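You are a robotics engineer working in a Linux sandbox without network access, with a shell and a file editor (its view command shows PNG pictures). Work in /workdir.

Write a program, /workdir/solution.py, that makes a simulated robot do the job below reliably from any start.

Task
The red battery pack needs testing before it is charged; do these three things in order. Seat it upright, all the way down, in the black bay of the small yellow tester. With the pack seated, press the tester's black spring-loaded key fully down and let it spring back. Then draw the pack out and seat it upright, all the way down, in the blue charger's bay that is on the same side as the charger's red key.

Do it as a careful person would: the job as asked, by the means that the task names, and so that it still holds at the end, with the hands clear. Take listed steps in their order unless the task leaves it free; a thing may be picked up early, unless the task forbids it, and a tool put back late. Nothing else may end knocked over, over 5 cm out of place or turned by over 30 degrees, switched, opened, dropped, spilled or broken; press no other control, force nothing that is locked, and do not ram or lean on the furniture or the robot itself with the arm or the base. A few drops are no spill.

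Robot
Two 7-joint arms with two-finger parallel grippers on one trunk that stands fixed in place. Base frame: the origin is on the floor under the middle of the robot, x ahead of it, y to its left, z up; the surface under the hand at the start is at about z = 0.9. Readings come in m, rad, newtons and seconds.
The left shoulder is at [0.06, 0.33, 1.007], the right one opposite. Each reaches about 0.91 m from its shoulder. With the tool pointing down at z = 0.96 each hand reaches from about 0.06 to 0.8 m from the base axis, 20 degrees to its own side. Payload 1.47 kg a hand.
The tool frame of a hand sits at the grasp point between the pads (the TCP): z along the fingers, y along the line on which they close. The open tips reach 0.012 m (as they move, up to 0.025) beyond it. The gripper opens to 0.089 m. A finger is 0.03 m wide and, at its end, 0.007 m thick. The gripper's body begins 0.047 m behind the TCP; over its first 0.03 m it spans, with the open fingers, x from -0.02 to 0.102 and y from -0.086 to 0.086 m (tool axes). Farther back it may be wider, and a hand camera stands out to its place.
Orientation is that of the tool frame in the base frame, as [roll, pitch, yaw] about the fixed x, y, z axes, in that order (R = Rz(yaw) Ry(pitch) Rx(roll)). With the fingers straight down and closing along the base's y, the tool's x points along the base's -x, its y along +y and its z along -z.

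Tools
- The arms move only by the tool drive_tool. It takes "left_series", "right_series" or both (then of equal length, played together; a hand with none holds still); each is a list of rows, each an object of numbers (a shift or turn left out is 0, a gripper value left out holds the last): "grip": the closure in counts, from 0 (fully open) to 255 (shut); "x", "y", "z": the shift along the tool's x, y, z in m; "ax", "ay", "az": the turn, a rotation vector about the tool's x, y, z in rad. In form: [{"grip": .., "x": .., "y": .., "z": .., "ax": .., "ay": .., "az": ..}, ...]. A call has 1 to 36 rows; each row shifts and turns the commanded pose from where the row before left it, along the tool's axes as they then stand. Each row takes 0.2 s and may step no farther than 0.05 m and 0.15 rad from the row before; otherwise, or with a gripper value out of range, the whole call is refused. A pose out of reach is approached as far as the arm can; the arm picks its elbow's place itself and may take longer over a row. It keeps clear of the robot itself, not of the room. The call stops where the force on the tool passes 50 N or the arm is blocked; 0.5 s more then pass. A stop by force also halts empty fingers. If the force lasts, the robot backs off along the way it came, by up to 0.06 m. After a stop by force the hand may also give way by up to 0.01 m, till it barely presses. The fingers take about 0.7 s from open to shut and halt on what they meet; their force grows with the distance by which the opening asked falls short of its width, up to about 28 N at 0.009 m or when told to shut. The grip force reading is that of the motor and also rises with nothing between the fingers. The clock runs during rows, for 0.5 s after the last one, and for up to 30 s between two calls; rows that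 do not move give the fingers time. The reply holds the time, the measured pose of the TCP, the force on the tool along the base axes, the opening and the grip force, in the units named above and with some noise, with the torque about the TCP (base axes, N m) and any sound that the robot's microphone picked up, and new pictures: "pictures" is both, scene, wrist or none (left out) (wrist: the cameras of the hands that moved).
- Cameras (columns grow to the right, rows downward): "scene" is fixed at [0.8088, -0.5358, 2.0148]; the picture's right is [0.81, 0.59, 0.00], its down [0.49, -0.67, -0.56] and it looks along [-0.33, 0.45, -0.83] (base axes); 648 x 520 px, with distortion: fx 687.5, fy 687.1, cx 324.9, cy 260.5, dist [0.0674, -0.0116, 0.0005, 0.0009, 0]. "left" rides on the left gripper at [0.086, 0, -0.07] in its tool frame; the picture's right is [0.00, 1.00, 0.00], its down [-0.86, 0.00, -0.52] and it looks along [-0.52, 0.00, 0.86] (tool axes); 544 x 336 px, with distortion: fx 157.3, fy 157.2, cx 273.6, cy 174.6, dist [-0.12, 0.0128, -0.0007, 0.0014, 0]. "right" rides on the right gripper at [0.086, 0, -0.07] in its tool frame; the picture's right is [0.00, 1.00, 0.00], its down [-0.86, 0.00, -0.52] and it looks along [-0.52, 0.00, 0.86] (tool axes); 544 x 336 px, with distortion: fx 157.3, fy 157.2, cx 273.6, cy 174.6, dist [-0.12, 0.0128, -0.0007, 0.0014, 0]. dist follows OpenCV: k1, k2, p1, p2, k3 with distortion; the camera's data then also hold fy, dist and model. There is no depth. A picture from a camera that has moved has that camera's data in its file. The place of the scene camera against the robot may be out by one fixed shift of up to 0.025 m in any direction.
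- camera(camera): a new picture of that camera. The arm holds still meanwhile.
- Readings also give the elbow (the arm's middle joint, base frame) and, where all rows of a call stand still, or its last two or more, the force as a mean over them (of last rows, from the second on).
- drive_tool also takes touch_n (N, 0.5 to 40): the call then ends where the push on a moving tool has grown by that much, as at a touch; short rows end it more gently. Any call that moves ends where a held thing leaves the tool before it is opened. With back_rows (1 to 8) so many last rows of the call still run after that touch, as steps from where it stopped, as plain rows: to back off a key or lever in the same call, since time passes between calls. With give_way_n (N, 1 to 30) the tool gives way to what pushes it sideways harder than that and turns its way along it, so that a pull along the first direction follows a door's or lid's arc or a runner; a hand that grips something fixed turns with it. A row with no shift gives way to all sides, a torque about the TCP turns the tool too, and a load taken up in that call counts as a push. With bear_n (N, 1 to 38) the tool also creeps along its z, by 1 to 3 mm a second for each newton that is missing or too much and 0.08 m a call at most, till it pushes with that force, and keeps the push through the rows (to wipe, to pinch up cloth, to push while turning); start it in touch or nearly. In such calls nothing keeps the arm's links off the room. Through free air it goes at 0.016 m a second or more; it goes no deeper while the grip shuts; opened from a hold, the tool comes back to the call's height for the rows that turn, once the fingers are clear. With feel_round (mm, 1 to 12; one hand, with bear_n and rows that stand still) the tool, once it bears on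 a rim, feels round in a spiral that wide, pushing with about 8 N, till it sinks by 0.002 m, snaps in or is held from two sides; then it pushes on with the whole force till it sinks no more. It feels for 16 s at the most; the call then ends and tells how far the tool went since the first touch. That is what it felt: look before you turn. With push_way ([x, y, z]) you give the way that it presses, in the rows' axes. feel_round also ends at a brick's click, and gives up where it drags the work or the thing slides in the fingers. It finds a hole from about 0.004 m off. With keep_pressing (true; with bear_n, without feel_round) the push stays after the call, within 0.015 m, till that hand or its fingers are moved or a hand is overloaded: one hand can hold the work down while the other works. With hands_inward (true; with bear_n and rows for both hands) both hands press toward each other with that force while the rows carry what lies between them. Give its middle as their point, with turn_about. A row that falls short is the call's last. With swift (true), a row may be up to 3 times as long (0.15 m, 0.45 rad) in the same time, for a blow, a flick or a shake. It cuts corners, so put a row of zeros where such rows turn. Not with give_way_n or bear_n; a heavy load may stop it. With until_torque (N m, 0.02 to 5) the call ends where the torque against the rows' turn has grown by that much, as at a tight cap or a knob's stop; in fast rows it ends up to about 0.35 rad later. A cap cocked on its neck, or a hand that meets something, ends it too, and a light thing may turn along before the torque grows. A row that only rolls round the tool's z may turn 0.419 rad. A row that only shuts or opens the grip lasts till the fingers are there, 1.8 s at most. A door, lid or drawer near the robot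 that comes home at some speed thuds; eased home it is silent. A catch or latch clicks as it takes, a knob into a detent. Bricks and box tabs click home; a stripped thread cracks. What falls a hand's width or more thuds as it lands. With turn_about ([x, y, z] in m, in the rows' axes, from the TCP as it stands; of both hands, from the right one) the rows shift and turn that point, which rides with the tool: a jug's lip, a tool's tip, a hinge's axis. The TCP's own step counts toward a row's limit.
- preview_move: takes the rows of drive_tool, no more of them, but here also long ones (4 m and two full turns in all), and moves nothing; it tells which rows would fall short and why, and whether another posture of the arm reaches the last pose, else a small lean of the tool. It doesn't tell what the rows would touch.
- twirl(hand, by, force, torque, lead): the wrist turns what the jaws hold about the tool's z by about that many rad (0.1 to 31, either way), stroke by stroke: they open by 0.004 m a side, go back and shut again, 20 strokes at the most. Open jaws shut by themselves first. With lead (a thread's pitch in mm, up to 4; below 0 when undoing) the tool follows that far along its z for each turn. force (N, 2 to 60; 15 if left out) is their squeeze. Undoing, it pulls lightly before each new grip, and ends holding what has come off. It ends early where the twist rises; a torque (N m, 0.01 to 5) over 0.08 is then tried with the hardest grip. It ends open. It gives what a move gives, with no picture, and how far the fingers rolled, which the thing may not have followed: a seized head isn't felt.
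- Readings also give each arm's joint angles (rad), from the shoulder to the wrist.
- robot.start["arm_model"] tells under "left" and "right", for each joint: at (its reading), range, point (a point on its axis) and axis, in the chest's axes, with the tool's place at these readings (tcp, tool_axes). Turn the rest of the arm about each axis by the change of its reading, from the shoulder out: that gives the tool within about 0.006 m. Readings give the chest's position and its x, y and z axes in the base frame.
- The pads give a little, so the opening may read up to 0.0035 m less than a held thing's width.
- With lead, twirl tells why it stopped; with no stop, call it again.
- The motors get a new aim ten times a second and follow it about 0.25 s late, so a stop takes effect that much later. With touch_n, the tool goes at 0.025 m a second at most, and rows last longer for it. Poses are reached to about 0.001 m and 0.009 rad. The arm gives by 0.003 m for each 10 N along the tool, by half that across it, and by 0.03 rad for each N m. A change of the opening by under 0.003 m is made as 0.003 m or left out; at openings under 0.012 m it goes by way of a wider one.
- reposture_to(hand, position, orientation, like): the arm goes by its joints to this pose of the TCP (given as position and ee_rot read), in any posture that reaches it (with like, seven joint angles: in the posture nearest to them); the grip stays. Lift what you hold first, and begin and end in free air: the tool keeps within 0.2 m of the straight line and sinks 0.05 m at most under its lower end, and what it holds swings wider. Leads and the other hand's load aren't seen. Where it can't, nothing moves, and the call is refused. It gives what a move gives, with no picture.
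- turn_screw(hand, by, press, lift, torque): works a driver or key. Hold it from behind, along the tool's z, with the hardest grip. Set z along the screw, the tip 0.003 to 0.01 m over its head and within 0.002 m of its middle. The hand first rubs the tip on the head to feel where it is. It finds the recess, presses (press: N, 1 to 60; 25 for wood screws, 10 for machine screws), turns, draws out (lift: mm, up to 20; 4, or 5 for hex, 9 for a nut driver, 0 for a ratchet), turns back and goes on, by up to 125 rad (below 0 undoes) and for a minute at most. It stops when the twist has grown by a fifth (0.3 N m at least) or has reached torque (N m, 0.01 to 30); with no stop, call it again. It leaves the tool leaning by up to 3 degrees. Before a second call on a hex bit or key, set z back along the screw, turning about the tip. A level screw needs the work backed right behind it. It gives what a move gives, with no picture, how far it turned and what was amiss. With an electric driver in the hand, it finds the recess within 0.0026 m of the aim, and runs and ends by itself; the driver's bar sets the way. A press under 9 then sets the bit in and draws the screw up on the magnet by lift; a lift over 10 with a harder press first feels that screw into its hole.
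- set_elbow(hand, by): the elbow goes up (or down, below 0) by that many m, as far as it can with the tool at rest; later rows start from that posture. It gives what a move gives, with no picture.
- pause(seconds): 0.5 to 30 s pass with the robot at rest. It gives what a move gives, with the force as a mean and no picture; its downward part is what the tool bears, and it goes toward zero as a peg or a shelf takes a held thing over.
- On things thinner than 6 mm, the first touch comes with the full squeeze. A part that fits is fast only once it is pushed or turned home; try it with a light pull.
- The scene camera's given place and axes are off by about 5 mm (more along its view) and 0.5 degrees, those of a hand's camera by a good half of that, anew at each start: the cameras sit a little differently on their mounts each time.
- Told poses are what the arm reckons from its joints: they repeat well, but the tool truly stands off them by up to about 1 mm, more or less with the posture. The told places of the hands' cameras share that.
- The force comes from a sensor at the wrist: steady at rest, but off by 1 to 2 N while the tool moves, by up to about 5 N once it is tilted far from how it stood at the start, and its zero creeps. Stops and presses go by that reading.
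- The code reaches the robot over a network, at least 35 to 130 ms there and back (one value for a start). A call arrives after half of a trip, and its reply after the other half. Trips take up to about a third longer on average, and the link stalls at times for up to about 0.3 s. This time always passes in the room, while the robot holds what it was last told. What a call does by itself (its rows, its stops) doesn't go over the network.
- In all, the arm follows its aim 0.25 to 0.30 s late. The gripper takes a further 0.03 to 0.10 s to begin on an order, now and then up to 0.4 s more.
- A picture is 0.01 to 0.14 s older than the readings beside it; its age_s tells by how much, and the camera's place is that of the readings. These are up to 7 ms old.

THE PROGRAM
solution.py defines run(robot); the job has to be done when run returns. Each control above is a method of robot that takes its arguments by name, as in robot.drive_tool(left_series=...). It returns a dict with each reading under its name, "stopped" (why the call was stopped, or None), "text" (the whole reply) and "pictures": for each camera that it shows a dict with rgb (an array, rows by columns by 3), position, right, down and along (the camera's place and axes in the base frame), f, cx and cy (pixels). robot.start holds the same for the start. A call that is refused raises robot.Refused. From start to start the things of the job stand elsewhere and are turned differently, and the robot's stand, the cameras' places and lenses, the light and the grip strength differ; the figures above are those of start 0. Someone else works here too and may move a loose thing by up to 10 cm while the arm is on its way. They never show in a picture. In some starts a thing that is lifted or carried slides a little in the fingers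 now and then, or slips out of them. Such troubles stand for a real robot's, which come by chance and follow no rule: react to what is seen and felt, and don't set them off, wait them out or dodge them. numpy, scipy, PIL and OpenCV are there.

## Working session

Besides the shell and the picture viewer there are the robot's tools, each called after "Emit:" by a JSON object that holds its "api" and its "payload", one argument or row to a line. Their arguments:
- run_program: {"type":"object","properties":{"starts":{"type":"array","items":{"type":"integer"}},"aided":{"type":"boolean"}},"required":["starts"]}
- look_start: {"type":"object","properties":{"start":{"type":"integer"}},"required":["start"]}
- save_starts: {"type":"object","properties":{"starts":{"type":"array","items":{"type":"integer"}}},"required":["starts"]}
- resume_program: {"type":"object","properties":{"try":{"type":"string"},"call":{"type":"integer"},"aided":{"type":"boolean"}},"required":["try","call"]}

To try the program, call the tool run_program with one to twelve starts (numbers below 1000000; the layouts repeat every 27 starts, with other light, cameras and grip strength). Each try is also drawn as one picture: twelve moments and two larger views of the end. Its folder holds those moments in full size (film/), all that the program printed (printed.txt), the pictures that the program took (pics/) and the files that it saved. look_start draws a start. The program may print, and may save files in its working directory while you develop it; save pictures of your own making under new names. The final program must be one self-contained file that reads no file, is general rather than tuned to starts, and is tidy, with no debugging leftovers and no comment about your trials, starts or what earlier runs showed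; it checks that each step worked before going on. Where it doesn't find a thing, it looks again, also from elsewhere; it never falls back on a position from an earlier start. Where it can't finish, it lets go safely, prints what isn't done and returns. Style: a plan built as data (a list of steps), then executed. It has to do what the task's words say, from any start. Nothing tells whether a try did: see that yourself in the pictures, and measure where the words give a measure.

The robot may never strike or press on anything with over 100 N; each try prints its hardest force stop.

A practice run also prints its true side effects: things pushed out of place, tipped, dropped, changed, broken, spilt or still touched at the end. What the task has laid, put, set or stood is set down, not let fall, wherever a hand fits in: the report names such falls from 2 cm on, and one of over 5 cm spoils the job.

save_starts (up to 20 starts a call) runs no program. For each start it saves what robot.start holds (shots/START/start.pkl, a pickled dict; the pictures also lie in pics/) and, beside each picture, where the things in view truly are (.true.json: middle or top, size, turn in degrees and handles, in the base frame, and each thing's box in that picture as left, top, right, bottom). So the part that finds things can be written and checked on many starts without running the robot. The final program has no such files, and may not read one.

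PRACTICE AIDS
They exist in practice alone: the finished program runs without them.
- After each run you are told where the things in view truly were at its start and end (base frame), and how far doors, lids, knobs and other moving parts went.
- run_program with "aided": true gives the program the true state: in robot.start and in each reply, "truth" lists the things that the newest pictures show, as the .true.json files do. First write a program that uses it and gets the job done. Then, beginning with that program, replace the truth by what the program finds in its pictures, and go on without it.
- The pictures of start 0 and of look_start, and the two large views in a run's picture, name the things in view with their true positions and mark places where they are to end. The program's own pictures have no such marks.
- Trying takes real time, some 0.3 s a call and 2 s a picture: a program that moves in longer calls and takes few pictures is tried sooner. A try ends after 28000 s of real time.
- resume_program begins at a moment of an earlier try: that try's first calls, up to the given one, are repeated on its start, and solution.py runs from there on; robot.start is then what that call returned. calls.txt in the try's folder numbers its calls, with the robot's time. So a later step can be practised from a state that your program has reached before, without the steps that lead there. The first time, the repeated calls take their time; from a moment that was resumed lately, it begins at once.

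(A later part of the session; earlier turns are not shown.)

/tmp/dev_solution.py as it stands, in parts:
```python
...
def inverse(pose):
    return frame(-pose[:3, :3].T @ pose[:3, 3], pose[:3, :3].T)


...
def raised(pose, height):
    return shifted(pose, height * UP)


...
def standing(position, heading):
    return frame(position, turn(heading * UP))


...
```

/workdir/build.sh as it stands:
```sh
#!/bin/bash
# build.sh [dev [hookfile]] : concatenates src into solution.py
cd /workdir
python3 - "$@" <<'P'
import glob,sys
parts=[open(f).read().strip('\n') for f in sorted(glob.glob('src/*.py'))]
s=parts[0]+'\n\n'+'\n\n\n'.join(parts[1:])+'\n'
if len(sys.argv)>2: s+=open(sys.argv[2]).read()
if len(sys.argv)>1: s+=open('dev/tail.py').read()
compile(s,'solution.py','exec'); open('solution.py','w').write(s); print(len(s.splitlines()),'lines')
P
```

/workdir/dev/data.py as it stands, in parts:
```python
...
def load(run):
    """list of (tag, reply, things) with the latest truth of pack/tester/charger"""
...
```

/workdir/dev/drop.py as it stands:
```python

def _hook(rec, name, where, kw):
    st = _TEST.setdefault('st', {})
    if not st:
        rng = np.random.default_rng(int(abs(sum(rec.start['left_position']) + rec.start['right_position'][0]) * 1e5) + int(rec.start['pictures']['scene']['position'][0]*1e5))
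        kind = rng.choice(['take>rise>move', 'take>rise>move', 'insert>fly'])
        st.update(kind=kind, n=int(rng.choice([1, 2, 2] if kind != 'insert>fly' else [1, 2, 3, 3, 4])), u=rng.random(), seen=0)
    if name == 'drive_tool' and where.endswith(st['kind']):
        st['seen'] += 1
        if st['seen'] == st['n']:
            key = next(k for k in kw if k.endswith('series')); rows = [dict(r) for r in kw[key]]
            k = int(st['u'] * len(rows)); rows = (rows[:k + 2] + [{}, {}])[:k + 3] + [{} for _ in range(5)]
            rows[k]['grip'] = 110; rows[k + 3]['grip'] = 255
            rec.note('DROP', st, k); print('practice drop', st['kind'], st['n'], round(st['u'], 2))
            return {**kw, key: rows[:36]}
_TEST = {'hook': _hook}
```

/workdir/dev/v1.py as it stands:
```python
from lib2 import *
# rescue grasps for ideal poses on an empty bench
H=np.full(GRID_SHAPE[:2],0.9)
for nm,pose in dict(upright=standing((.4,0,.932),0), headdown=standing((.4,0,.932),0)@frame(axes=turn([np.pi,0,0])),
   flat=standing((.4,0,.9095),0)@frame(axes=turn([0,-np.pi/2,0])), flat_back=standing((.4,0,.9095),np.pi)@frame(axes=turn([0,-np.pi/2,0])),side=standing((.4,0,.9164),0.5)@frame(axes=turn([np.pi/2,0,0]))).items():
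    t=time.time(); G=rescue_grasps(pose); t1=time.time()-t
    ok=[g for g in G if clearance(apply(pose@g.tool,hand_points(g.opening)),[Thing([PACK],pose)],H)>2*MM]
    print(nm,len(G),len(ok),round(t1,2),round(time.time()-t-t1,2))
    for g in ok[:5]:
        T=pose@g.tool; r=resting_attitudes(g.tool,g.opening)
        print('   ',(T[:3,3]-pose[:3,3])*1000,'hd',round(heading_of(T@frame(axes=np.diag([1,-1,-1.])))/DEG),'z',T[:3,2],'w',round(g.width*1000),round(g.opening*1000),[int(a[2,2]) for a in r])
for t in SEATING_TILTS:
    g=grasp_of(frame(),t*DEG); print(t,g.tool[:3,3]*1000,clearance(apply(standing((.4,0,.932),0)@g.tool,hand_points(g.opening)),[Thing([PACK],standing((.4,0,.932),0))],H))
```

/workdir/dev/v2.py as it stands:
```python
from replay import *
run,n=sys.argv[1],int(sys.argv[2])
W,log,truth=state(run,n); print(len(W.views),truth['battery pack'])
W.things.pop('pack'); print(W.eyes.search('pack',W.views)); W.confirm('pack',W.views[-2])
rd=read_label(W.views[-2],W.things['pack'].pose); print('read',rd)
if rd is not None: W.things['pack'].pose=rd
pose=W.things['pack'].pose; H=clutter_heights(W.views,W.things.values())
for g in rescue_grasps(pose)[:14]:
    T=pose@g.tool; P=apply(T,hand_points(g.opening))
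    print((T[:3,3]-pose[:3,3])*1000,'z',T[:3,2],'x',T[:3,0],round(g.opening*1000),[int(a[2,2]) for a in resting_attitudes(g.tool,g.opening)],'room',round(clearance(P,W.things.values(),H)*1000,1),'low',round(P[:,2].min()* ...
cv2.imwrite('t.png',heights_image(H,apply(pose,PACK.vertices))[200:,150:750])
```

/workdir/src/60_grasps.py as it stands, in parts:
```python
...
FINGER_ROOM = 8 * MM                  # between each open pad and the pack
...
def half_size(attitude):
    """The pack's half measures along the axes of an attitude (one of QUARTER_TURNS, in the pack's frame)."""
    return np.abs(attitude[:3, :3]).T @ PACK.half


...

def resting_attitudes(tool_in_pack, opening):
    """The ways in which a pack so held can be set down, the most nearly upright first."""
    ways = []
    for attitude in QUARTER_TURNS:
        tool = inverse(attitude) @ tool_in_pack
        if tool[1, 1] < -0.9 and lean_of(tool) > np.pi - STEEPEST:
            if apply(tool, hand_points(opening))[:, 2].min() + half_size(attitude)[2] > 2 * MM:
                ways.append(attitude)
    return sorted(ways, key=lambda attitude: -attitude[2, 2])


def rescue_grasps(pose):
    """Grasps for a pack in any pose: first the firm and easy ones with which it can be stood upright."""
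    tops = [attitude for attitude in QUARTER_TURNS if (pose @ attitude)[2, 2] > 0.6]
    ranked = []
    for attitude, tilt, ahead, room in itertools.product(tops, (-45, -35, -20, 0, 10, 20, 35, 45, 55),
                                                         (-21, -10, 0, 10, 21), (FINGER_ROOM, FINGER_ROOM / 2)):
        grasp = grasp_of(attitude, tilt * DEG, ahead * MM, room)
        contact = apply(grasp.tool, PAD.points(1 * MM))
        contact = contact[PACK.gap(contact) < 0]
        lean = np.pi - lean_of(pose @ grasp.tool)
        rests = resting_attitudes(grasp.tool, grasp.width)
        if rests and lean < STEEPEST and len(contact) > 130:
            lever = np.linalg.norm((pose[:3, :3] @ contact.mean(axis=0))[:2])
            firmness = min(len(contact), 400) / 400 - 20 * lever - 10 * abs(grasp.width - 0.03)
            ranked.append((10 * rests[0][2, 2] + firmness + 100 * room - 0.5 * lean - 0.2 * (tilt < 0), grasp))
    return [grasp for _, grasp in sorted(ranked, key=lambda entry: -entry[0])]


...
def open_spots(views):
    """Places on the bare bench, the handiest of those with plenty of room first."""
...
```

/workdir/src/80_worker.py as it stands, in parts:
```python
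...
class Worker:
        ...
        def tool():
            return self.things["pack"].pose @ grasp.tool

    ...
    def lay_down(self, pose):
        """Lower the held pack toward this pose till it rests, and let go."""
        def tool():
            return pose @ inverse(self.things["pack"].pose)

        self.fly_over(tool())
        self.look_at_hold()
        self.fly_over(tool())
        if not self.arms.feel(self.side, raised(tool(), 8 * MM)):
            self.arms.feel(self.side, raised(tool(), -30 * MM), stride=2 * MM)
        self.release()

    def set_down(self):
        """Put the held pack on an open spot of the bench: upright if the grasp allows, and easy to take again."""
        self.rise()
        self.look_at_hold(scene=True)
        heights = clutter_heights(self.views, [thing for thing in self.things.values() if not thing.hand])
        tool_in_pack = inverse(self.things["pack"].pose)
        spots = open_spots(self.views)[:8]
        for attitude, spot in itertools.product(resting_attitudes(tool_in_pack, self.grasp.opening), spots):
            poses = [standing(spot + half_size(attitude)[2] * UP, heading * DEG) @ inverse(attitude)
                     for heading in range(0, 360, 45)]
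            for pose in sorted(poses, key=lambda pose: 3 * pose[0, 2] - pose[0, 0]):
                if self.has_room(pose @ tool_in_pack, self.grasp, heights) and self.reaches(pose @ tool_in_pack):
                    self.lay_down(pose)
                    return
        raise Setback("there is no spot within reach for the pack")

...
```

```bash
cd /workdir && python3 - <<'P'
import pickle
for run,a,b in (('011_start16',164,171),('011_start18',604,612),('011_start2',348,354)):
    log=pickle.load(open(f'runs/{run}/log2.pkl','rb'))
    print(run)
    for i in range(a,b+1):
        n,kw,r,w=log[i-1]
        h='left' if 'left_series' in kw else 'right'
        print('  ',i,r['time'],w[-22:],r[h+'_position'],r[h+'_gripper_width'],[(t['centre'],t['yaw'],t['tilt']) for t in r.get('truth',[]) if t['name']=='battery pack' and t['centre'][2]<0.925],r.get('heard'))
P
```

```text
011_start16
   164 274.3 >take_anyhow>take>grip [0.3896, -0.0071, 1.0646] 0.0488 [([0.394, -0.009, 0.91], -88.0, 90)] None
   165 275.3 yhow>take>look_at>look [0.3896, -0.0071, 1.0646] 0.0488 [([0.394, -0.009, 0.91], -88.0, 90)] None
   166 276.4 >take_anyhow>take>move [0.3906, -0.008, 1.0642] 0.0488 [([0.394, -0.009, 0.91], -88.0, 90)] None
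   167 282.1 _anyhow>take>feel>move [0.3899, -0.0094, 0.9355] 0.0488 [([0.385, -0.062, 0.91], -87.0, 90)] None
   168 282.9 >take>settle>feel>move [0.3903, -0.0081, 0.9346] 0.0488 [([0.385, -0.062, 0.91], -87.0, 90)] None
   169 284.1 >take_anyhow>take>grip [0.3902, -0.0081, 0.9348] 0.0 [([0.385, -0.062, 0.91], -87.0, 90)] None
   170 285.3 yhow>take>release>grip [0.3902, -0.0081, 0.9348] 0.0491 [([0.385, -0.062, 0.91], -87.0, 90)] None
   171 287.3 take>release>rise>move [0.3902, -0.0077, 1.0646] 0.0491 [([0.385, -0.062, 0.91], -87.0, 90)] None
011_start18
   604 888.5 >take_anyhow>take>grip [0.4484, 0.0144, 1.0655] 0.0484 [([0.435, 0.012, 0.91], -82.0, 90)] None
   605 889.5 yhow>take>look_at>look [0.4484, 0.0144, 1.0656] 0.0484 [([0.435, 0.012, 0.91], -82.0, 90)] None
   606 890.4 >take_anyhow>take>move [0.4479, 0.0156, 1.0656] 0.0484 [([0.435, 0.012, 0.91], -82.0, 90)] None
   607 896.3 _anyhow>take>feel>move [0.448, 0.0138, 0.9358] 0.0484 [([0.412, -0.071, 0.91], -81.0, 90)] None
   608 897.1 >take>settle>feel>move [0.4484, 0.0148, 0.9344] 0.0484 [([0.412, -0.071, 0.91], -81.0, 90)] None
   609 897.9 >take>settle>feel>move [0.4482, 0.015, 0.9342] 0.0484 [([0.412, -0.071, 0.91], -81.0, 90)] None
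   610 899.0 >take_anyhow>take>grip [0.4478, 0.0156, 0.9342] 0.0 [([0.412, -0.071, 0.91], -81.0, 90)] None
   611 900.2 yhow>take>release>grip [0.4478, 0.0156, 0.9342] 0.0492 [([0.412, -0.071, 0.91], -81.0, 90)] None
   612 902.2 take>release>rise>move [0.4474, 0.0146, 1.0653] 0.0492 [([0.412, -0.071, 0.91], -81.0, 90)] None
011_start2
   348 572.4 >take_anyhow>take>grip [0.3566, -0.0088, 1.0639] 0.0488 [([0.361, -0.01, 0.91], -90.0, 90)] None
   349 573.5 yhow>take>look_at>look [0.3566, -0.0088, 1.0639] 0.0488 [([0.361, -0.01, 0.91], -90.0, 90)] None
   350 574.4 >take_anyhow>take>move [0.356, -0.0097, 1.064] 0.0488 [([0.361, -0.01, 0.91], -90.0, 90)] None
   351 580.4 _anyhow>take>feel>move [0.3565, -0.0095, 0.9343] 0.0488 [([0.291, -0.014, 0.91], -90.0, 90)] None
   352 581.6 >take_anyhow>take>grip [0.357, -0.0096, 0.9346] 0.0 [([0.291, -0.014, 0.91], -90.0, 90)] None
   353 583.2 yhow>take>release>grip [0.357, -0.0096, 0.9346] 0.0483 [([0.291, -0.014, 0.91], -90.0, 90)] None
   354 585.3 take>release>rise>move [0.357, -0.0095, 1.065] 0.0483 [([0.291, -0.014, 0.91], -90.0, 90)] None
```

```bash
cd /workdir && python3 - <<'P'
def sub(path, old, new, n=1):
    s=open(path).read(); assert s.count(old)==n,(path,old,s.count(old)); open(path,'w').write(s.replace(old,new))
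g='src/60_grasps.py'
sub(g,'''def resting_attitudes(tool_in_pack, opening):
    """The ways in which a pack so held can be set down, the most nearly upright first."""''','''def resting_attitudes(tool_in_pack, opening, gap):
    """The ways to set down a pack so held, with this gap under the hand; the most nearly upright first."""''')
sub(g,'+ half_size(attitude)[2] > 2 * MM:','+ half_size(attitude)[2] > gap:')
sub(g,'resting_attitudes(grasp.tool, grasp.width)','resting_attitudes(grasp.tool, grasp.opening, 4 * MM)')
sub(g,'''    for attitude, tilt, ahead, room in itertools.product(tops, (-45, -35, -20, 0, 10, 20, 35, 45, 55),
                                                         (-21, -10, 0, 10, 21), (FINGER_ROOM, FINGER_ROOM / 2)):''','''    for attitude, tilt, ahead, room in itertools.product(tops, (-45, -35, -20, 0, 10, 20, 35, 45, 55),
                                                         range(-21, 22, 7), (FINGER_ROOM, FINGER_ROOM / 2)):''')
w='src/80_worker.py'
sub(w,'''        spots = open_spots(self.views)[:8]
        for attitude, spot in itertools.product(resting_attitudes(tool_in_pack, self.grasp.opening), spots):
            poses = [standing(spot + half_size(attitude)[2] * UP, heading * DEG) @ inverse(attitude)
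''','''        attitudes = resting_attitudes(tool_in_pack, self.grasp.opening, -3 * MM)
        for attitude, spot in itertools.product(attitudes, open_spots(self.views)[:8]):
            poses = [standing(spot + (half_size(attitude)[2] + 6 * MM) * UP, heading * DEG) @ inverse(attitude)
''')
sub(w,"raised(tool(), 8 * MM)):","raised(tool(), 4 * MM)):")
sub('dev/v1.py','resting_attitudes(g.tool,g.opening)','resting_attitudes(g.tool,g.opening,0)')
sub('dev/v2.py','resting_attitudes(g.tool,g.opening)','resting_attitudes(g.tool,g.opening,0)')
sub('dev/drop.py',"[1, 2, 2] if kind != 'insert>fly' else [1, 2, 3, 3, 4]","[1, 2, 2, 2] if kind != 'insert>fly' else [2, 3, 3, 4]")
sub('dev/drop.py',"u=rng.random()","u=0.35 + 0.65 * rng.random()")
P
cd dev; OMP_NUM_THREADS=1 python3 v1.py | sed -n 7,18p; cd ..; ./build.sh dev dev/drop.py
```

```text
headdown 496 476 0.22 0.16
    [  0.   -18.1   22.87] hd 90 z [ 0.    0.82 -0.57] w 19 35 [0, -1]
    [ 0.   18.1  22.87] hd -90 z [ 0.   -0.82 -0.57] w 19 35 [0, -1]
    [  0.   -16.87  24.1 ] hd -90 z [ 0.    0.57 -0.82] w 19 35 [0, -1]
    [ 0.   16.87 24.1 ] hd 90 z [ 0.   -0.57 -0.82] w 19 35 [0, -1]
    [  0.   -25.1   22.87] hd 90 z [ 0.    0.82 -0.57] w 19 35 [0, -1]
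flat 414 392 0.22 0.13
    [-11.1    0.    22.04] hd 0 z [ 0.82  0.   -0.57] w 33 49 [1, 0]
    [-2.87  0.   24.37] hd -180 z [ 0.57  0.   -0.82] w 33 49 [1, 0]
    [-4.1   0.   22.04] hd 0 z [ 0.82  0.   -0.57] w 33 49 [1, 0]
    [-9.87  0.   24.37] hd -180 z [ 0.57  0.   -0.82] w 33 49 [1, 0]
    [-17.54   0.    23.64] hd 0 z [ 0.71  0.   -0.71] w 33 49 [1, 0]
1288 lines
```

Emit:
{"api": "run_program", "payload": {
  "starts": [19,4,6,7,8,9,10,11,20,22],
  "aided": true
}}

```text
start 19: the program ran to its end; ended at 311 s after 218 calls; force stops 0; side effects: none; picture: runs/013_start19/film.png
truly, at the start (base frame, m): battery pack middle [0.384, -0.218, 0.932], turned 19.0 degrees; tester bay top [0.629, 0.112, 0.937], turned -90.0 degrees; test key middle [0.597, 0.078, 0.935], slid to -0.0 (shut 0.0, open 0.002); charger right bay top [0.778, 0.079, 0.947], turned -90.0 degrees; battery pack middle [0.45, -0.12, 0.932], turned -90.0 degrees; knurled shaft cap middle [0.545, -0.085, 0.942], turned -90.0 degrees; brushless motor middle [0.545, -0.085, 0.922], turned -90.0 degrees; knurled shaft cap middle [0.565, -0.025, 0.942], turned -90.0 degrees; insulating tape middle [0.525, 0.1, 0.909], turned -90.0 degrees; brushless motor middle [0.565, -0.025, 0.922], turned -90.0 degrees; soldering iron cord middle [0.596, 0.261, 0.906]; battery tester middle [0.615, 0.1, 0.929], turned -90.0 degrees
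truly, at the end (base frame, m): battery pack middle [0.778, 0.079, 0.979], turned -90.0 degrees; tester bay top [0.629, 0.112, 0.937], turned -90.0 degrees; test key middle [0.597, 0.078, 0.935], slid to -0.0 (shut 0.0, open 0.002); insulating tape middle [0.525, 0.1, 0.909], turned -90.0 degrees; battery tester middle [0.615, 0.1, 0.929], turned -90.0 degrees; knurled shaft cap middle [0.565, -0.025, 0.942], turned -90.0 degrees; soldering iron cord middle [0.596, 0.261, 0.906]; brushless motor middle [0.565, -0.025, 0.922], turned -90.0 degrees; knurled shaft cap middle [0.545, -0.085, 0.942], turned -90.0 degrees; brushless motor middle [0.545, -0.085, 0.922], turned -90.0 degrees; battery pack middle [0.45, -0.12, 0.932], turned -90.0 degrees; nut middle [0.655, -0.035, 0.907], turned -90.0 degrees; battery charger middle [0.77, 0.105, 0.934], turned -90.0 degrees; nut middle [0.667, -0.065, 0.907], turned -73.0 degrees; foam wrist rest middle [0.544, -0.446, 0.913]; soldering iron middle [0.756, 0.335, 0.936], turned -90.0 degrees
truly, parts that move: test key slides from 0 (shut) to 2 (open) mm: -0 at the start, -0 to 2 on the way, -0 at the end; red jumper wire fourth length turns from 0 (shut) to 100 (open) degrees: 0 at the start, 0 to 0 on the way, 0 at the end; third motor phase lead third length turns from 0 (shut) to 100 (open) degrees: -0 at the start, -0 to -0 on the way, -0 at the end; black jumper wire fourth length turns from 0 (shut) to 100 (open) degrees: 0 at the start, 0 to 0 on the way, 0 at the end; front sensor cable third length turns from 0 (shut) to 100 (open) degrees: -0 at the start, -0 to -0 on the way, -0 at the end; charger power key slides from 0 (shut) to 2 (open) mm: -0 at the start, -0 to -0 on the way, -0 at the end; soldering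 station power key slides from 0 (shut) to 2 (open) mm: -0 at the start, -0 to -0 on the way, -0 at the end; temperature dial turns from 0 (shut) to 270 (open) degrees: 90 at the start, 90 to 90 on the way, 90 at the end
practice drop insert>fly 3 0.95
Setback (seat the pack in the charger, on the side of its red key): the pack has slipped out
Setback (seat the pack in the charger, on the side of its red key): the pack had to be set down anew
Done: the pack is tested and seated in the charger.

start 4: the program ran to its end; ended at 204 s after 138 calls; force stops 0; side effects: none; picture: runs/013_start4/film.png
truly, at the start (base frame, m): battery pack middle [0.298, -0.077, 0.932], turned 78.0 degrees; tester bay top [0.629, 0.062, 0.937], turned -90.0 degrees; test key middle [0.597, 0.028, 0.935], slid to -0.0 (shut 0.0, open 0.002); charger right bay top [0.778, 0.029, 0.947], turned -90.0 degrees; battery pack middle [0.45, -0.17, 0.932], turned -90.0 degrees; insulating tape middle [0.525, 0.05, 0.909], turned -90.0 degrees; knurled shaft cap middle [0.545, -0.135, 0.942], turned -90.0 degrees; soldering iron cord middle [0.596, 0.211, 0.906]; knurled shaft cap middle [0.565, -0.075, 0.942], turned -90.0 degrees; brushless motor middle [0.545, -0.135, 0.922], turned -90.0 degrees; battery tester middle [0.615, 0.05, 0.929], turned -90.0 degrees; brushless motor middle [0.565, -0.075, 0.922], turned -90.0 degrees; nail brush middle [0.525, 0.42, 0.917], turned -86.0 degrees; circuit board middle [0.62, 0.365, 0.905], turned -96.0 degrees
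truly, at the end (base frame, m): battery pack middle [0.778, 0.029, 0.979], turned -90.0 degrees; tester bay top [0.629, 0.062, 0.937], turned -90.0 degrees; test key middle [0.597, 0.028, 0.935], slid to -0.0 (shut 0.0, open 0.002); charger right bay top [0.778, 0.029, 0.947], turned -90.0 degrees; insulating tape middle [0.525, 0.05, 0.909], turned -90.0 degrees; soldering iron cord middle [0.596, 0.211, 0.906]; battery tester middle [0.615, 0.05, 0.929], turned -90.0 degrees; knurled shaft cap middle [0.565, -0.075, 0.942], turned -90.0 degrees; soldering station power key middle [0.738, 0.16, 0.941], slid to -0.0 (shut 0.0, open 0.002); brushless motor middle [0.565, -0.075, 0.922], turned -90.0 degrees; nail brush middle [0.525, 0.42, 0.917], turned -86.0 degrees; circuit board middle [0.62, 0.365, 0.905], turned -96.0 degrees; knurled shaft cap middle [0.545, -0.135, 0.942], turned -90.0 degrees; charger power key middle [0.728, 0.021, 0.921], slid to -0.0 (shut 0.0, open 0.002); soldering iron middle [0.756, 0.285, 0.936], turned -90.0 degrees; brushless motor middle [0.545, -0.135, 0.922], turned -90.0 degrees
truly, parts that move: test key slides from 0 (shut) to 2 (open) mm: -0 at the start, -0 to 2 on the way, -0 at the end; soldering station power key slides from 0 (shut) to 2 (open) mm: -0 at the start, -0 to -0 on the way, -0 at the end; charger power key slides from 0 (shut) to 2 (open) mm: -0 at the start, -0 to -0 on the way, -0 at the end; temperature dial turns from 0 (shut) to 270 (open) degrees: 90 at the start, 90 to 90 on the way, 90 at the end; front sensor cable third length turns from 0 (shut) to 100 (open) degrees: -0 at the start, -0 to -0 on the way, -0 at the end; battery lead third length turns from 0 (shut) to 100 (open) degrees: -0 at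 the start, -0 to -0 on the way, -0 at the end; black jumper wire fourth length turns from 0 (shut) to 100 (open) degrees: 0 at the start, 0 to 0 on the way, 0 at the end; third motor phase lead third length turns from 0 (shut) to 100 (open) degrees: -0 at the start, -0 to -0 on the way, -0 at the end
practice drop take>rise>move 2 0.49
Setback (seat the pack in the charger, on the side of its red key): the pack has slipped out
Done: the pack is tested and seated in the charger.

start 6: the program ran to its end; ended at 221 s after 157 calls; force stops 0; side effects: none; picture: runs/013_start6/film.png
truly, at the start (base frame, m): battery pack middle [0.301, 0.034, 0.932], turned -112.0 degrees; tester bay top [0.579, 0.062, 0.937], turned -90.0 degrees; test key middle [0.547, 0.028, 0.935], slid to -0.0 (shut 0.0, open 0.002); charger right bay top [0.728, 0.029, 0.947], turned -90.0 degrees; battery pack middle [0.4, -0.17, 0.932], turned -90.0 degrees; knurled shaft cap middle [0.495, -0.135, 0.942], turned -90.0 degrees; knurled shaft cap middle [0.515, -0.075, 0.942], turned -90.0 degrees; brushless motor middle [0.495, -0.135, 0.922], turned -90.0 degrees; insulating tape middle [0.475, 0.05, 0.909], turned -90.0 degrees; brushless motor middle [0.515, -0.075, 0.922], turned -90.0 degrees; soldering iron cord middle [0.546, 0.211, 0.906]; battery tester middle [0.565, 0.05, 0.929], turned -90.0 degrees; nut middle [0.605, -0.145, 0.907], turned -56.0 degrees; nut middle [0.605, -0.085, 0.907], turned -90.0 degrees; nut middle [0.617, -0.115, 0.907], turned -73.0 degrees; nut middle [0.617, -0.175, 0.907], turned -39.0 degrees
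truly, at the end (base frame, m): battery pack middle [0.729, 0.029, 0.979], turned -91.0 degrees; tester bay top [0.579, 0.062, 0.937], turned -90.0 degrees; test key middle [0.547, 0.028, 0.935], slid to -0.0 (shut 0.0, open 0.002); soldering iron cord middle [0.546, 0.211, 0.906]; insulating tape middle [0.475, 0.05, 0.909], turned -90.0 degrees; battery tester middle [0.565, 0.05, 0.929], turned -90.0 degrees; temperature dial middle [0.679, 0.202, 0.929], turned to 90.0 degrees (shut 0.0, open 270.0); knurled shaft cap middle [0.515, -0.075, 0.942], turned -90.0 degrees; brushless motor middle [0.515, -0.075, 0.922], turned -90.0 degrees; soldering iron middle [0.706, 0.285, 0.936], turned -90.0 degrees; circuit board middle [0.57, 0.365, 0.905], turned -96.0 degrees; soldering station middle [0.75, 0.18, 0.943], turned -90.0 degrees; battery charger middle [0.72, 0.055, 0.934], turned -90.0 degrees; nail brush middle [0.475, 0.42, 0.917], turned -86.0 degrees; knurled shaft cap middle [0.495, -0.135, 0.942], turned -90.0 degrees; foam wrist rest middle [0.494, -0.496, 0.913]
truly, parts that move: test key slides from 0 (shut) to 2 (open) mm: -0 at the start, -0 to 2 on the way, -0 at the end; temperature dial turns from 0 (shut) to 270 (open) degrees: 90 at the start, 90 to 90 on the way, 90 at the end; soldering station power key slides from 0 (shut) to 2 (open) mm: -0 at the start, -0 to -0 on the way, -0 at the end; battery lead third length turns from 0 (shut) to 100 (open) degrees: -0 at the start, -0 to -0 on the way, -0 at the end; charger power key slides from 0 (shut) to 2 (open) mm: -0 at the start, -0 to -0 on the way, -0 at the end; third motor phase lead third length turns from 0 (shut) to 100 (open) degrees: -0 at the start, -0 to -0 on the way, -0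 at the end; first motor phase lead third length turns from 0 (shut) to 100 (open) degrees: -0 at the start, -0 to -0 on the way, -0 at the end; second motor phase lead third length turns from 0 (shut) to 100 (open) degrees: -0 at the start, -0 to -0 on the way, -0 at the end
practice drop take>rise>move 2 0.84
Setback (seat the pack in the charger, on the side of its red key): the pack has slipped out
Setback (seat the pack in the charger, on the side of its red key): the fingers met something on the way down to the pack
Done: the pack is tested and seated in the charger.

start 7: the program ran to its end; ended at 407 s after 240 calls; force stops 0; side effects: none; picture: runs/013_start7/film.png
truly, at the start (base frame, m): battery pack middle [0.278, -0.033, 0.932], turned 113.0 degrees; tester bay top [0.579, 0.112, 0.937], turned -90.0 degrees; test key middle [0.547, 0.078, 0.935], slid to -0.0 (shut 0.0, open 0.002); charger right bay top [0.728, 0.079, 0.947], turned -90.0 degrees; insulating tape middle [0.475, 0.1, 0.909], turned -90.0 degrees; battery pack middle [0.4, -0.12, 0.932], turned -90.0 degrees; soldering iron cord middle [0.546, 0.261, 0.906]; battery tester middle [0.565, 0.1, 0.929], turned -90.0 degrees; knurled shaft cap middle [0.495, -0.085, 0.942], turned -90.0 degrees; knurled shaft cap middle [0.515, -0.025, 0.942], turned -90.0 degrees; brushless motor middle [0.515, -0.025, 0.922], turned -90.0 degrees; brushless motor middle [0.495, -0.085, 0.922], turned -90.0 degrees; nail brush middle [0.475, 0.47, 0.917], turned -86.0 degrees; soldering station power key middle [0.688, 0.21, 0.941], slid to -0.0 (shut 0.0, open 0.002); temperature dial middle [0.679, 0.252, 0.929], turned to 90.0 degrees (shut 0.0, open 270.0); circuit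 board middle [0.57, 0.415, 0.905], turned -96.0 degrees
truly, at the end (base frame, m): battery pack middle [0.728, 0.079, 0.979], turned -90.0 degrees; tester bay top [0.579, 0.112, 0.937], turned -90.0 degrees; test key middle [0.547, 0.078, 0.935], slid to -0.0 (shut 0.0, open 0.002); charger right bay top [0.728, 0.079, 0.947], turned -90.0 degrees; insulating tape middle [0.475, 0.1, 0.909], turned -90.0 degrees; battery tester middle [0.565, 0.1, 0.929], turned -90.0 degrees; soldering iron cord middle [0.546, 0.261, 0.906]; knurled shaft cap middle [0.515, -0.025, 0.942], turned -90.0 degrees; brushless motor middle [0.515, -0.025, 0.922], turned -90.0 degrees; soldering station power key middle [0.688, 0.21, 0.941], slid to -0.0 (shut 0.0, open 0.002); charger power key middle [0.678, 0.071, 0.921], slid to -0.0 (shut 0.0, open 0.002); temperature dial middle [0.679, 0.252, 0.929], turned to 90.0 degrees (shut 0.0, open 270.0); knurled shaft cap middle [0.495, -0.085, 0.942], turned -90.0 degrees; nut middle [0.605, -0.035, 0.907], turned -90.0 degrees; brushless motor middle [0.495, -0.085, 0.922], turned -90.0 degrees; battery charger middle [0.72, 0.105, 0.934], turned -90.0 degrees
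truly, parts that move: test key slides from 0 (shut) to 2 (open) mm: -0 at the start, -0 to 2 on the way, -0 at the end; soldering station power key slides from 0 (shut) to 2 (open) mm: -0 at the start, -0 to -0 on the way, -0 at the end; temperature dial turns from 0 (shut) to 270 (open) degrees: 90 at the start, 90 to 90 on the way, 90 at the end; charger power key slides from 0 (shut) to 2 (open) mm: -0 at the start, -0 to -0 on the way, -0 at the end; third motor phase lead third length turns from 0 (shut) to 100 (open) degrees: -0 at the start, -0 to -0 on the way, -0 at the end; first motor phase lead third length turns from 0 (shut) to 100 (open) degrees: -0 at the start, -0 to -0 on the way, -0 at the end; second motor phase lead third length turns from 0 (shut) to 100 (open) degrees: -0 at the start, -0 to -0 on the way, -0 at the end; third motor phase lead second length turns from 0 (shut) to 100 (open) degrees: 0 at the start, 0 to 0 on the way, 0 at the end
practice drop take>rise>move 2 0.83
Setback (seat the pack in the charger, on the side of its red key): the pack has slipped out
Setback (seat the pack in the charger, on the side of its red key): the pack had to be set down anew
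Setback (seat the pack in the charger, on the side of its red key): the pack had to be set down anew
Done: the pack is tested and seated in the charger.

start 8: the program did not end by itself; ended at 163 s after 99 calls; force stops 0; side effects: none; picture: runs/013_start8/film.png
truly, at the start (base frame, m): battery pack middle [0.419, 0.069, 0.932], turned -75.0 degrees; tester bay top [0.629, 0.012, 0.937], turned -90.0 degrees; test key middle [0.597, -0.022, 0.935], slid to -0.0 (shut 0.0, open 0.002); charger right bay top [0.778, -0.021, 0.947], turned -90.0 degrees; battery pack middle [0.45, -0.22, 0.932], turned -90.0 degrees; knurled shaft cap middle [0.545, -0.185, 0.942], turned -90.0 degrees; knurled shaft cap middle [0.565, -0.125, 0.942], turned -90.0 degrees; brushless motor middle [0.545, -0.185, 0.922], turned -90.0 degrees; brushless motor middle [0.565, -0.125, 0.922], turned -90.0 degrees; insulating tape middle [0.525, 0.0, 0.909], turned -90.0 degrees; soldering iron cord middle [0.596, 0.161, 0.906]; nail brush middle [0.525, 0.37, 0.917], turned -86.0 degrees; battery tester middle [0.615, 0.0, 0.929], turned -90.0 degrees; nut middle [0.655, -0.135, 0.907], turned -90.0 degrees; nut middle [0.655, -0.195, 0.907], turned -56.0 degrees; nut middle [0.667, -0.165, 0.907], turned -73.0 degrees
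truly, at the end (base frame, m): battery pack middle [0.358, -0.01, 0.932], turned -90.0 degrees; tester bay top [0.629, 0.012, 0.937], turned -90.0 degrees; test key middle [0.597, -0.022, 0.935], slid to -0.0 (shut 0.0, open 0.002); charger right bay top [0.778, -0.021, 0.947], turned -90.0 degrees; knurled shaft cap middle [0.565, -0.125, 0.942], turned -90.0 degrees; knurled shaft cap middle [0.545, -0.185, 0.942], turned -90.0 degrees; brushless motor middle [0.565, -0.125, 0.922], turned -90.0 degrees; brushless motor middle [0.545, -0.185, 0.922], turned -90.0 degrees; soldering iron cord middle [0.596, 0.161, 0.906]; nut middle [0.655, -0.135, 0.907], turned -90.0 degrees; battery tester middle [0.615, 0.0, 0.929], turned -90.0 degrees; soldering station power key middle [0.738, 0.11, 0.941], slid to -0.0 (shut 0.0, open 0.002); nut middle [0.667, -0.165, 0.907], turned -73.0 degrees; nut middle [0.655, -0.195, 0.907], turned -56.0 degrees; temperature dial middle [0.729, 0.152, 0.929], turned to 90.0 degrees (shut 0.0, open 270.0); insulating tape middle [0.525, 0.0, 0.909], turned -90.0 degrees
truly, parts that move: test key slides from 0 (shut) to 2 (open) mm: -0 at the start, -0 to -0 on the way, -0 at the end; temperature dial turns from 0 (shut) to 270 (open) degrees: 90 at the start, 90 to 90 on the way, 90 at the end; soldering station power key slides from 0 (shut) to 2 (open) mm: -0 at the start, -0 to -0 on the way, -0 at the end; charger power key slides from 0 (shut) to 2 (open) mm: -0 at the start, -0 to -0 on the way, -0 at the end
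practice drop take>rise>move 1 0.49
Setback (seat the pack in the tester): the pack has slipped out
Setback (seat the pack in the tester): the pack had to be set down anew

start 9: the program ran to its end; ended at 311 s after 218 calls; force stops 0; side effects: tape was pushed out of place; picture: runs/013_start9/film.png
truly, at the start (base frame, m): battery pack middle [0.419, -0.138, 0.932], turned -89.0 degrees; tester bay top [0.679, 0.112, 0.937], turned -90.0 degrees; test key middle [0.647, 0.078, 0.935], slid to -0.0 (shut 0.0, open 0.002); charger right bay top [0.828, 0.079, 0.947], turned -90.0 degrees; battery pack middle [0.5, -0.12, 0.932], turned -90.0 degrees; insulating tape middle [0.575, 0.1, 0.909], turned -90.0 degrees; knurled shaft cap middle [0.595, -0.085, 0.942], turned -90.0 degrees; knurled shaft cap middle [0.615, -0.025, 0.942], turned -90.0 degrees; brushless motor middle [0.595, -0.085, 0.922], turned -90.0 degrees
truly, at the end (base frame, m): battery pack middle [0.829, 0.079, 0.979], turned -90.0 degrees; tester bay top [0.679, 0.112, 0.937], turned -90.0 degrees; test key middle [0.647, 0.078, 0.935], slid to -0.0 (shut 0.0, open 0.002); charger right bay top [0.828, 0.079, 0.947], turned -90.0 degrees; insulating tape middle [0.493, 0.067, 0.909], turned -92.0 degrees; battery tester middle [0.665, 0.1, 0.929], turned -90.0 degrees; knurled shaft cap middle [0.615, -0.025, 0.942], turned -90.0 degrees; soldering iron cord middle [0.646, 0.261, 0.906]; brushless motor middle [0.615, -0.025, 0.922], turned -90.0 degrees; knurled shaft cap middle [0.595, -0.085, 0.942], turned -90.0 degrees; battery pack middle [0.5, -0.12, 0.932], turned -90.0 degrees; brushless motor middle [0.595, -0.085, 0.922], turned -90.0 degrees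; nut middle [0.705, -0.035, 0.907], turned -90.0 degrees; temperature dial middle [0.779, 0.252, 0.929], turned to 90.0 degrees (shut 0.0, open 270.0); nut middle [0.717, -0.065, 0.907], turned -73.0 degrees; nail brush middle [0.575, 0.47, 0.917], turned -86.0 degrees
truly, parts that move: test key slides from 0 (shut) to 2 (open) mm: -0 at the start, -0 to 2 on the way, -0 at the end; temperature dial turns from 0 (shut) to 270 (open) degrees: 90 at the start, 90 to 90 on the way, 90 at the end; red jumper wire fourth length turns from 0 (shut) to 100 (open) degrees: 0 at the start, 0 to 0 on the way, 0 at the end; charger power key slides from 0 (shut) to 2 (open) mm: -0 at the start, -0 to -0 on the way, -0 at the end; soldering station power key slides from 0 (shut) to 2 (open) mm: -0 at the start, -0 to -0 on the way, -0 at the end; third motor phase lead third length turns from 0 (shut) to 100 (open) degrees: -0 at the start, -0 to -0 on the way, -0 at the end
practice drop take>rise>move 2 0.97
Setback (seat the pack in the charger, on the side of its red key): the pack has slipped out
Setback (seat the pack in the charger, on the side of its red key): the pack had to be set down anew
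Done: the pack is tested and seated in the charger.

start 10: the program ran to its end; ended at 293 s after 190 calls; force stops 0; side effects: none; picture: runs/013_start10/film.png
truly, at the start (base frame, m): battery pack middle [0.41, 0.025, 0.932], turned 168.0 degrees; tester bay top [0.629, 0.062, 0.937], turned -90.0 degrees; test key middle [0.597, 0.028, 0.935], slid to -0.0 (shut 0.0, open 0.002); charger right bay top [0.778, 0.029, 0.947], turned -90.0 degrees; battery pack middle [0.45, -0.17, 0.932], turned -90.0 degrees; knurled shaft cap middle [0.545, -0.135, 0.942], turned -90.0 degrees; knurled shaft cap middle [0.565, -0.075, 0.942], turned -90.0 degrees; insulating tape middle [0.525, 0.05, 0.909], turned -90.0 degrees; brushless motor middle [0.545, -0.135, 0.922], turned -90.0 degrees; brushless motor middle [0.565, -0.075, 0.922], turned -90.0 degrees; soldering iron cord middle [0.596, 0.211, 0.906]; battery tester middle [0.615, 0.05, 0.929], turned -90.0 degrees; nail brush middle [0.525, 0.42, 0.917], turned -86.0 degrees; nut middle [0.655, -0.085, 0.907], turned -90.0 degrees; nut middle [0.655, -0.145, 0.907], turned -56.0 degrees; nut middle [0.667, -0.115, 0.907], turned -73.0 degrees
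truly, at the end (base frame, m): battery pack middle [0.778, 0.029, 0.979], turned -90.0 degrees; tester bay top [0.629, 0.062, 0.937], turned -90.0 degrees; test key middle [0.597, 0.028, 0.935], slid to -0.0 (shut 0.0, open 0.002); charger right bay top [0.778, 0.029, 0.947], turned -90.0 degrees; insulating tape middle [0.525, 0.05, 0.909], turned -90.0 degrees; soldering iron cord middle [0.596, 0.211, 0.906]; battery tester middle [0.615, 0.05, 0.929], turned -90.0 degrees; knurled shaft cap middle [0.565, -0.075, 0.942], turned -90.0 degrees; brushless motor middle [0.565, -0.075, 0.922], turned -90.0 degrees; nail brush middle [0.525, 0.42, 0.917], turned -86.0 degrees; circuit board middle [0.62, 0.365, 0.905], turned -96.0 degrees; knurled shaft cap middle [0.545, -0.135, 0.942], turned -90.0 degrees; soldering iron middle [0.756, 0.285, 0.936], turned -90.0 degrees; brushless motor middle [0.545, -0.135, 0.922], turned -90.0 degrees; nut middle [0.655, -0.085, 0.907], turned -90.0 degrees; battery charger middle [0.77, 0.055, 0.934], turned -90.0 degrees
truly, parts that move: test key slides from 0 (shut) to 2 (open) mm: -0 at the start, -0 to 2 on the way, -0 at the end; soldering station power key slides from 0 (shut) to 2 (open) mm: -0 at the start, -0 to -0 on the way, -0 at the end; temperature dial turns from 0 (shut) to 270 (open) degrees: 90 at the start, 90 to 90 on the way, 90 at the end; charger power key slides from 0 (shut) to 2 (open) mm: -0 at the start, -0 to -0 on the way, -0 at the end; third motor phase lead third length turns from 0 (shut) to 100 (open) degrees: -0 at the start, -0 to -0 on the way, -0 at the end
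practice drop take>rise>move 1 0.61
Setback (seat the pack in the tester): the pack has slipped out
Setback (seat the pack in the tester): the pack had to be set down anew
Done: the pack is tested and seated in the charger.

start 11: the program ran to its end; ended at 1191 s after 838 calls; force stops 0; side effects: none; picture: runs/013_start11/film.png
truly, at the start (base frame, m): battery pack middle [0.414, -0.061, 0.932], turned -137.0 degrees; tester bay top [0.629, 0.062, 0.937], turned -90.0 degrees; test key middle [0.597, 0.028, 0.935], slid to -0.0 (shut 0.0, open 0.002); charger right bay top [0.778, 0.029, 0.947], turned -90.0 degrees; battery pack middle [0.45, -0.17, 0.932], turned -90.0 degrees; knurled shaft cap middle [0.545, -0.135, 0.942], turned -90.0 degrees; knurled shaft cap middle [0.565, -0.075, 0.942], turned -90.0 degrees; brushless motor middle [0.545, -0.135, 0.922], turned -90.0 degrees; brushless motor middle [0.565, -0.075, 0.922], turned -90.0 degrees; insulating tape middle [0.525, 0.05, 0.909], turned -90.0 degrees; soldering iron cord middle [0.596, 0.211, 0.906]; battery tester middle [0.615, 0.05, 0.929], turned -90.0 degrees; nut middle [0.655, -0.145, 0.907], turned -56.0 degrees; nut middle [0.655, -0.085, 0.907], turned -90.0 degrees; nut middle [0.667, -0.115, 0.907], turned -73.0 degrees; nut middle [0.667, -0.175, 0.907], turned -39.0 degrees
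truly, at the end (base frame, m): battery pack middle [0.778, 0.029, 0.979], turned -89.0 degrees; tester bay top [0.628, 0.062, 0.937], turned -91.0 degrees; test key middle [0.596, 0.029, 0.935], slid to -0.0 (shut 0.0, open 0.002); charger right bay top [0.778, 0.029, 0.947], turned -90.0 degrees; insulating tape middle [0.513, 0.054, 0.909], turned -85.0 degrees; soldering iron cord middle [0.596, 0.211, 0.906]; battery tester middle [0.614, 0.05, 0.929], turned -91.0 degrees; knurled shaft cap middle [0.565, -0.075, 0.942], turned -90.0 degrees; brushless motor middle [0.565, -0.075, 0.922], turned -90.0 degrees; temperature dial middle [0.729, 0.202, 0.929], turned to 90.0 degrees (shut 0.0, open 270.0); nail brush middle [0.525, 0.42, 0.917], turned -86.0 degrees; circuit board middle [0.62, 0.365, 0.905], turned -96.0 degrees; knurled shaft cap middle [0.545, -0.135, 0.942], turned -90.0 degrees; soldering iron middle [0.756, 0.285, 0.936], turned -90.0 degrees; brushless motor middle [0.545, -0.135, 0.922], turned -90.0 degrees; battery charger middle [0.77, 0.055, 0.934], turned -90.0 degrees
truly, parts that move: test key slides from 0 (shut) to 2 (open) mm: -0 at the start, -0 to 2 on the way, -0 at the end; temperature dial turns from 0 (shut) to 270 (open) degrees: 90 at the start, 90 to 90 on the way, 90 at the end; soldering station power key slides from 0 (shut) to 2 (open) mm: -0 at the start, -0 to -0 on the way, -0 at the end; charger power key slides from 0 (shut) to 2 (open) mm: -0 at the start, -0 to -0 on the way, -0 at the end; third motor phase lead third length turns from 0 (shut) to 100 (open) degrees: -0 at the start, -0 to -0 on the way, -0 at the end; front sensor cable third length turns from 0 (shut) to 100 (open) degrees: -0 at the start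, -0 to -0 on the way, -0 at the end; black jumper wire fourth length turns from 0 (shut) to 100 (open) degrees: 0 at the start, 0 to 0 on the way, 0 at the end; red jumper wire third length turns from 0 (shut) to 100 (open) degrees: -0.1 at the start, -0.1 to -0.1 on the way, -0.1 at the end
Setback (seat the pack in the charger, on the side of its red key): stopped in row 4 (left hand): the held thing left the tool; the commanded pose is now the measured one
Setback (seat the pack in the charger, on the side of its red key): stopped in row 20 (left hand): the held thing left the tool; the commanded pose is now the measured one
Setback (seat the pack in the charger, on the side of its red key): the pack had to be set down anew
practice drop insert>fly 3 0.98
Setback (seat the pack in the charger, on the side of its red key): the pack has slipped out
Setback (seat the pack in the charger, on the side of its red key): the hands can't get at the pack
Setback (seat the pack in the charger, on the side of its red key): the hands can't get at the pack
Setback (seat the pack in the charger, on the side of its red key): the hands can't get at the pack
Setback (seat the pack in the charger, on the side of its red key): the hands can't get at the pack
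Setback (seat the pack in the charger, on the side of its red key): the hands can't get at the pack
Setback (seat the pack in the charger, on the side of its red key): the hands can't get at the pack
Setback (seat the pack in the charger, on the side of its red key): the hands can't get at the pack
Setback (seat the pack in the charger, on the side of its red key): stopped in row 20 (left hand): the held thing left the tool; the commanded pose is now the measured one
Setback (seat the pack in the charger, on the side of its red key): stopped in row 6 (right hand): the held thing left the tool; the commanded pose is now the measured one
Setback (seat the pack in the charger, on the side of its red key): stopped in row 5 (right hand): the held thing left the tool; the commanded pose is now the measured one
Setback (seat the pack in the charger, on the side of its red key): stopped in row 5 (right hand): the held thing left the tool; the commanded pose is now the measured one
Setback (seat the pack in the charger, on the side of its red key): stopped in row 4 (right hand): the held thing left the tool; the commanded pose is now the measured one
Setback (seat the pack in the charger, on the side of its red key): the pack had to be set down anew
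Done: the pack is tested and seated in the charger.

start 20: the program ran to its end; ended at 387 s after 245 calls; force stops 0; side effects: none; picture: runs/013_start20/film.png
truly, at the start (base frame, m): battery pack middle [0.371, -0.184, 0.932], turned 7.0 degrees; tester bay top [0.579, 0.112, 0.937], turned -90.0 degrees; test key middle [0.547, 0.078, 0.935], slid to -0.0 (shut 0.0, open 0.002); charger right bay top [0.728, 0.079, 0.947], turned -90.0 degrees; insulating tape middle [0.475, 0.1, 0.909], turned -90.0 degrees; battery pack middle [0.4, -0.12, 0.932], turned -90.0 degrees; battery tester middle [0.565, 0.1, 0.929], turned -90.0 degrees; knurled shaft cap middle [0.495, -0.085, 0.942], turned -90.0 degrees; knurled shaft cap middle [0.515, -0.025, 0.942], turned -90.0 degrees; soldering iron cord middle [0.546, 0.261, 0.906]; brushless motor middle [0.515, -0.025, 0.922], turned -90.0 degrees; brushless motor middle [0.495, -0.085, 0.922], turned -90.0 degrees; nut middle [0.605, -0.035, 0.907], turned -90.0 degrees; temperature dial middle [0.679, 0.252, 0.929], turned to 90.0 degrees (shut 0.0, open 270.0); nail brush middle [0.475, 0.47, 0.917], turned -86.0 degrees; nut middle [0.605, -0.095, 0.907], turned -56.0 degrees
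truly, at the end (base frame, m): battery pack middle [0.728, 0.079, 0.979], turned -90.0 degrees; tester bay top [0.579, 0.112, 0.937], turned -90.0 degrees; test key middle [0.547, 0.078, 0.935], slid to -0.0 (shut 0.0, open 0.002); charger right bay top [0.728, 0.079, 0.947], turned -90.0 degrees; insulating tape middle [0.464, 0.091, 0.909], turned -89.0 degrees; battery tester middle [0.565, 0.1, 0.929], turned -90.0 degrees; soldering iron cord middle [0.546, 0.261, 0.906]; knurled shaft cap middle [0.515, -0.025, 0.942], turned -90.0 degrees; brushless motor middle [0.515, -0.025, 0.922], turned -90.0 degrees; charger power key middle [0.678, 0.071, 0.921], slid to -0.0 (shut 0.0, open 0.002); knurled shaft cap middle [0.495, -0.085, 0.942], turned -90.0 degrees; nut middle [0.605, -0.035, 0.907], turned -90.0 degrees; brushless motor middle [0.495, -0.085, 0.922], turned -90.0 degrees; battery charger middle [0.72, 0.105, 0.934], turned -90.0 degrees; foam wrist rest middle [0.494, -0.446, 0.913]; soldering station middle [0.75, 0.23, 0.943], turned -90.0 degrees
truly, parts that move: test key slides from 0 (shut) to 2 (open) mm: -0 at the start, -0 to 2 on the way, -0 at the end; temperature dial turns from 0 (shut) to 270 (open) degrees: 90 at the start, 90 to 90 on the way, 90 at the end; charger power key slides from 0 (shut) to 2 (open) mm: -0 at the start, -0 to -0 on the way, -0 at the end; third motor phase lead third length turns from 0 (shut) to 100 (open) degrees: -0 at the start, -0 to -0 on the way, -0 at the end; first motor phase lead third length turns from 0 (shut) to 100 (open) degrees: -0 at the start, -0 to -0 on the way, -0 at the end; red jumper wire fourth length turns from 0 (shut) to 100 (open) degrees: 0 at the start, 0 to 0 on the way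, 0 at the end; red jumper wire third length turns from 0 (shut) to 100 (open) degrees: -0.1 at the start, -0.1 to -0.1 on the way, -0.1 at the end; black jumper wire fourth length turns from 0 (shut) to 100 (open) degrees: 0 at the start, 0 to 0 on the way, 0 at the end
practice drop insert>fly 2 0.45
Setback (seat the pack in the tester): the pack has slipped out
Setback (seat the pack in the tester): the pack had to be set down anew
Setback (seat the pack in the tester): the pack had to be set down anew
Done: the pack is tested and seated in the charger.

start 22: the program ran to its end; ended at 217 s after 143 calls; force stops 0; side effects: none; picture: runs/013_start22/film.png
truly, at the start (base frame, m): battery pack middle [0.448, -0.143, 0.932], turned 112.0 degrees; tester bay top [0.679, 0.062, 0.937], turned -90.0 degrees; test key middle [0.647, 0.028, 0.935], slid to -0.0 (shut 0.0, open 0.002); charger right bay top [0.828, 0.029, 0.947], turned -90.0 degrees; battery pack middle [0.5, -0.17, 0.932], turned -90.0 degrees; knurled shaft cap middle [0.595, -0.135, 0.942], turned -90.0 degrees; brushless motor middle [0.595, -0.135, 0.922], turned -90.0 degrees; insulating tape middle [0.575, 0.05, 0.909], turned -90.0 degrees; knurled shaft cap middle [0.615, -0.075, 0.942], turned -90.0 degrees; brushless motor middle [0.615, -0.075, 0.922], turned -90.0 degrees; soldering iron cord middle [0.646, 0.211, 0.906]; battery tester middle [0.665, 0.05, 0.929], turned -90.0 degrees; nail brush middle [0.575, 0.42, 0.917], turned -86.0 degrees
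truly, at the end (base frame, m): battery pack middle [0.828, 0.029, 0.979], turned -90.0 degrees; tester bay top [0.679, 0.062, 0.937], turned -90.0 degrees; test key middle [0.647, 0.028, 0.935], slid to -0.0 (shut 0.0, open 0.002); charger right bay top [0.828, 0.029, 0.947], turned -90.0 degrees; insulating tape middle [0.575, 0.05, 0.909], turned -90.0 degrees; soldering iron cord middle [0.646, 0.211, 0.906]; battery tester middle [0.665, 0.05, 0.929], turned -90.0 degrees; knurled shaft cap middle [0.615, -0.075, 0.942], turned -90.0 degrees; brushless motor middle [0.615, -0.075, 0.922], turned -90.0 degrees; nail brush middle [0.575, 0.42, 0.917], turned -86.0 degrees; knurled shaft cap middle [0.595, -0.135, 0.942], turned -90.0 degrees; temperature dial middle [0.779, 0.202, 0.929], turned to 90.0 degrees (shut 0.0, open 270.0); circuit board middle [0.67, 0.365, 0.905], turned -96.0 degrees; brushless motor middle [0.595, -0.135, 0.922], turned -90.0 degrees; battery pack middle [0.5, -0.17, 0.932], turned -90.0 degrees; soldering iron middle [0.806, 0.285, 0.936], turned -90.0 degrees
truly, parts that move: test key slides from 0 (shut) to 2 (open) mm: -0 at the start, -0 to 2 on the way, -0 at the end; charger power key slides from 0 (shut) to 2 (open) mm: -0 at the start, -0 to -0 on the way, -0 at the end; soldering station power key slides from 0 (shut) to 2 (open) mm: -0 at the start, -0 to -0 on the way, -0 at the end; temperature dial turns from 0 (shut) to 270 (open) degrees: 90 at the start, 90 to 90 on the way, 90 at the end; third motor phase lead third length turns from 0 (shut) to 100 (open) degrees: -0 at the start, -0 to -0 on the way, -0 at the end
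practice drop take>rise>move 2 0.36
Setback (seat the pack in the charger, on the side of its red key): the pack has slipped out
Done: the pack is tested and seated in the charger.
```

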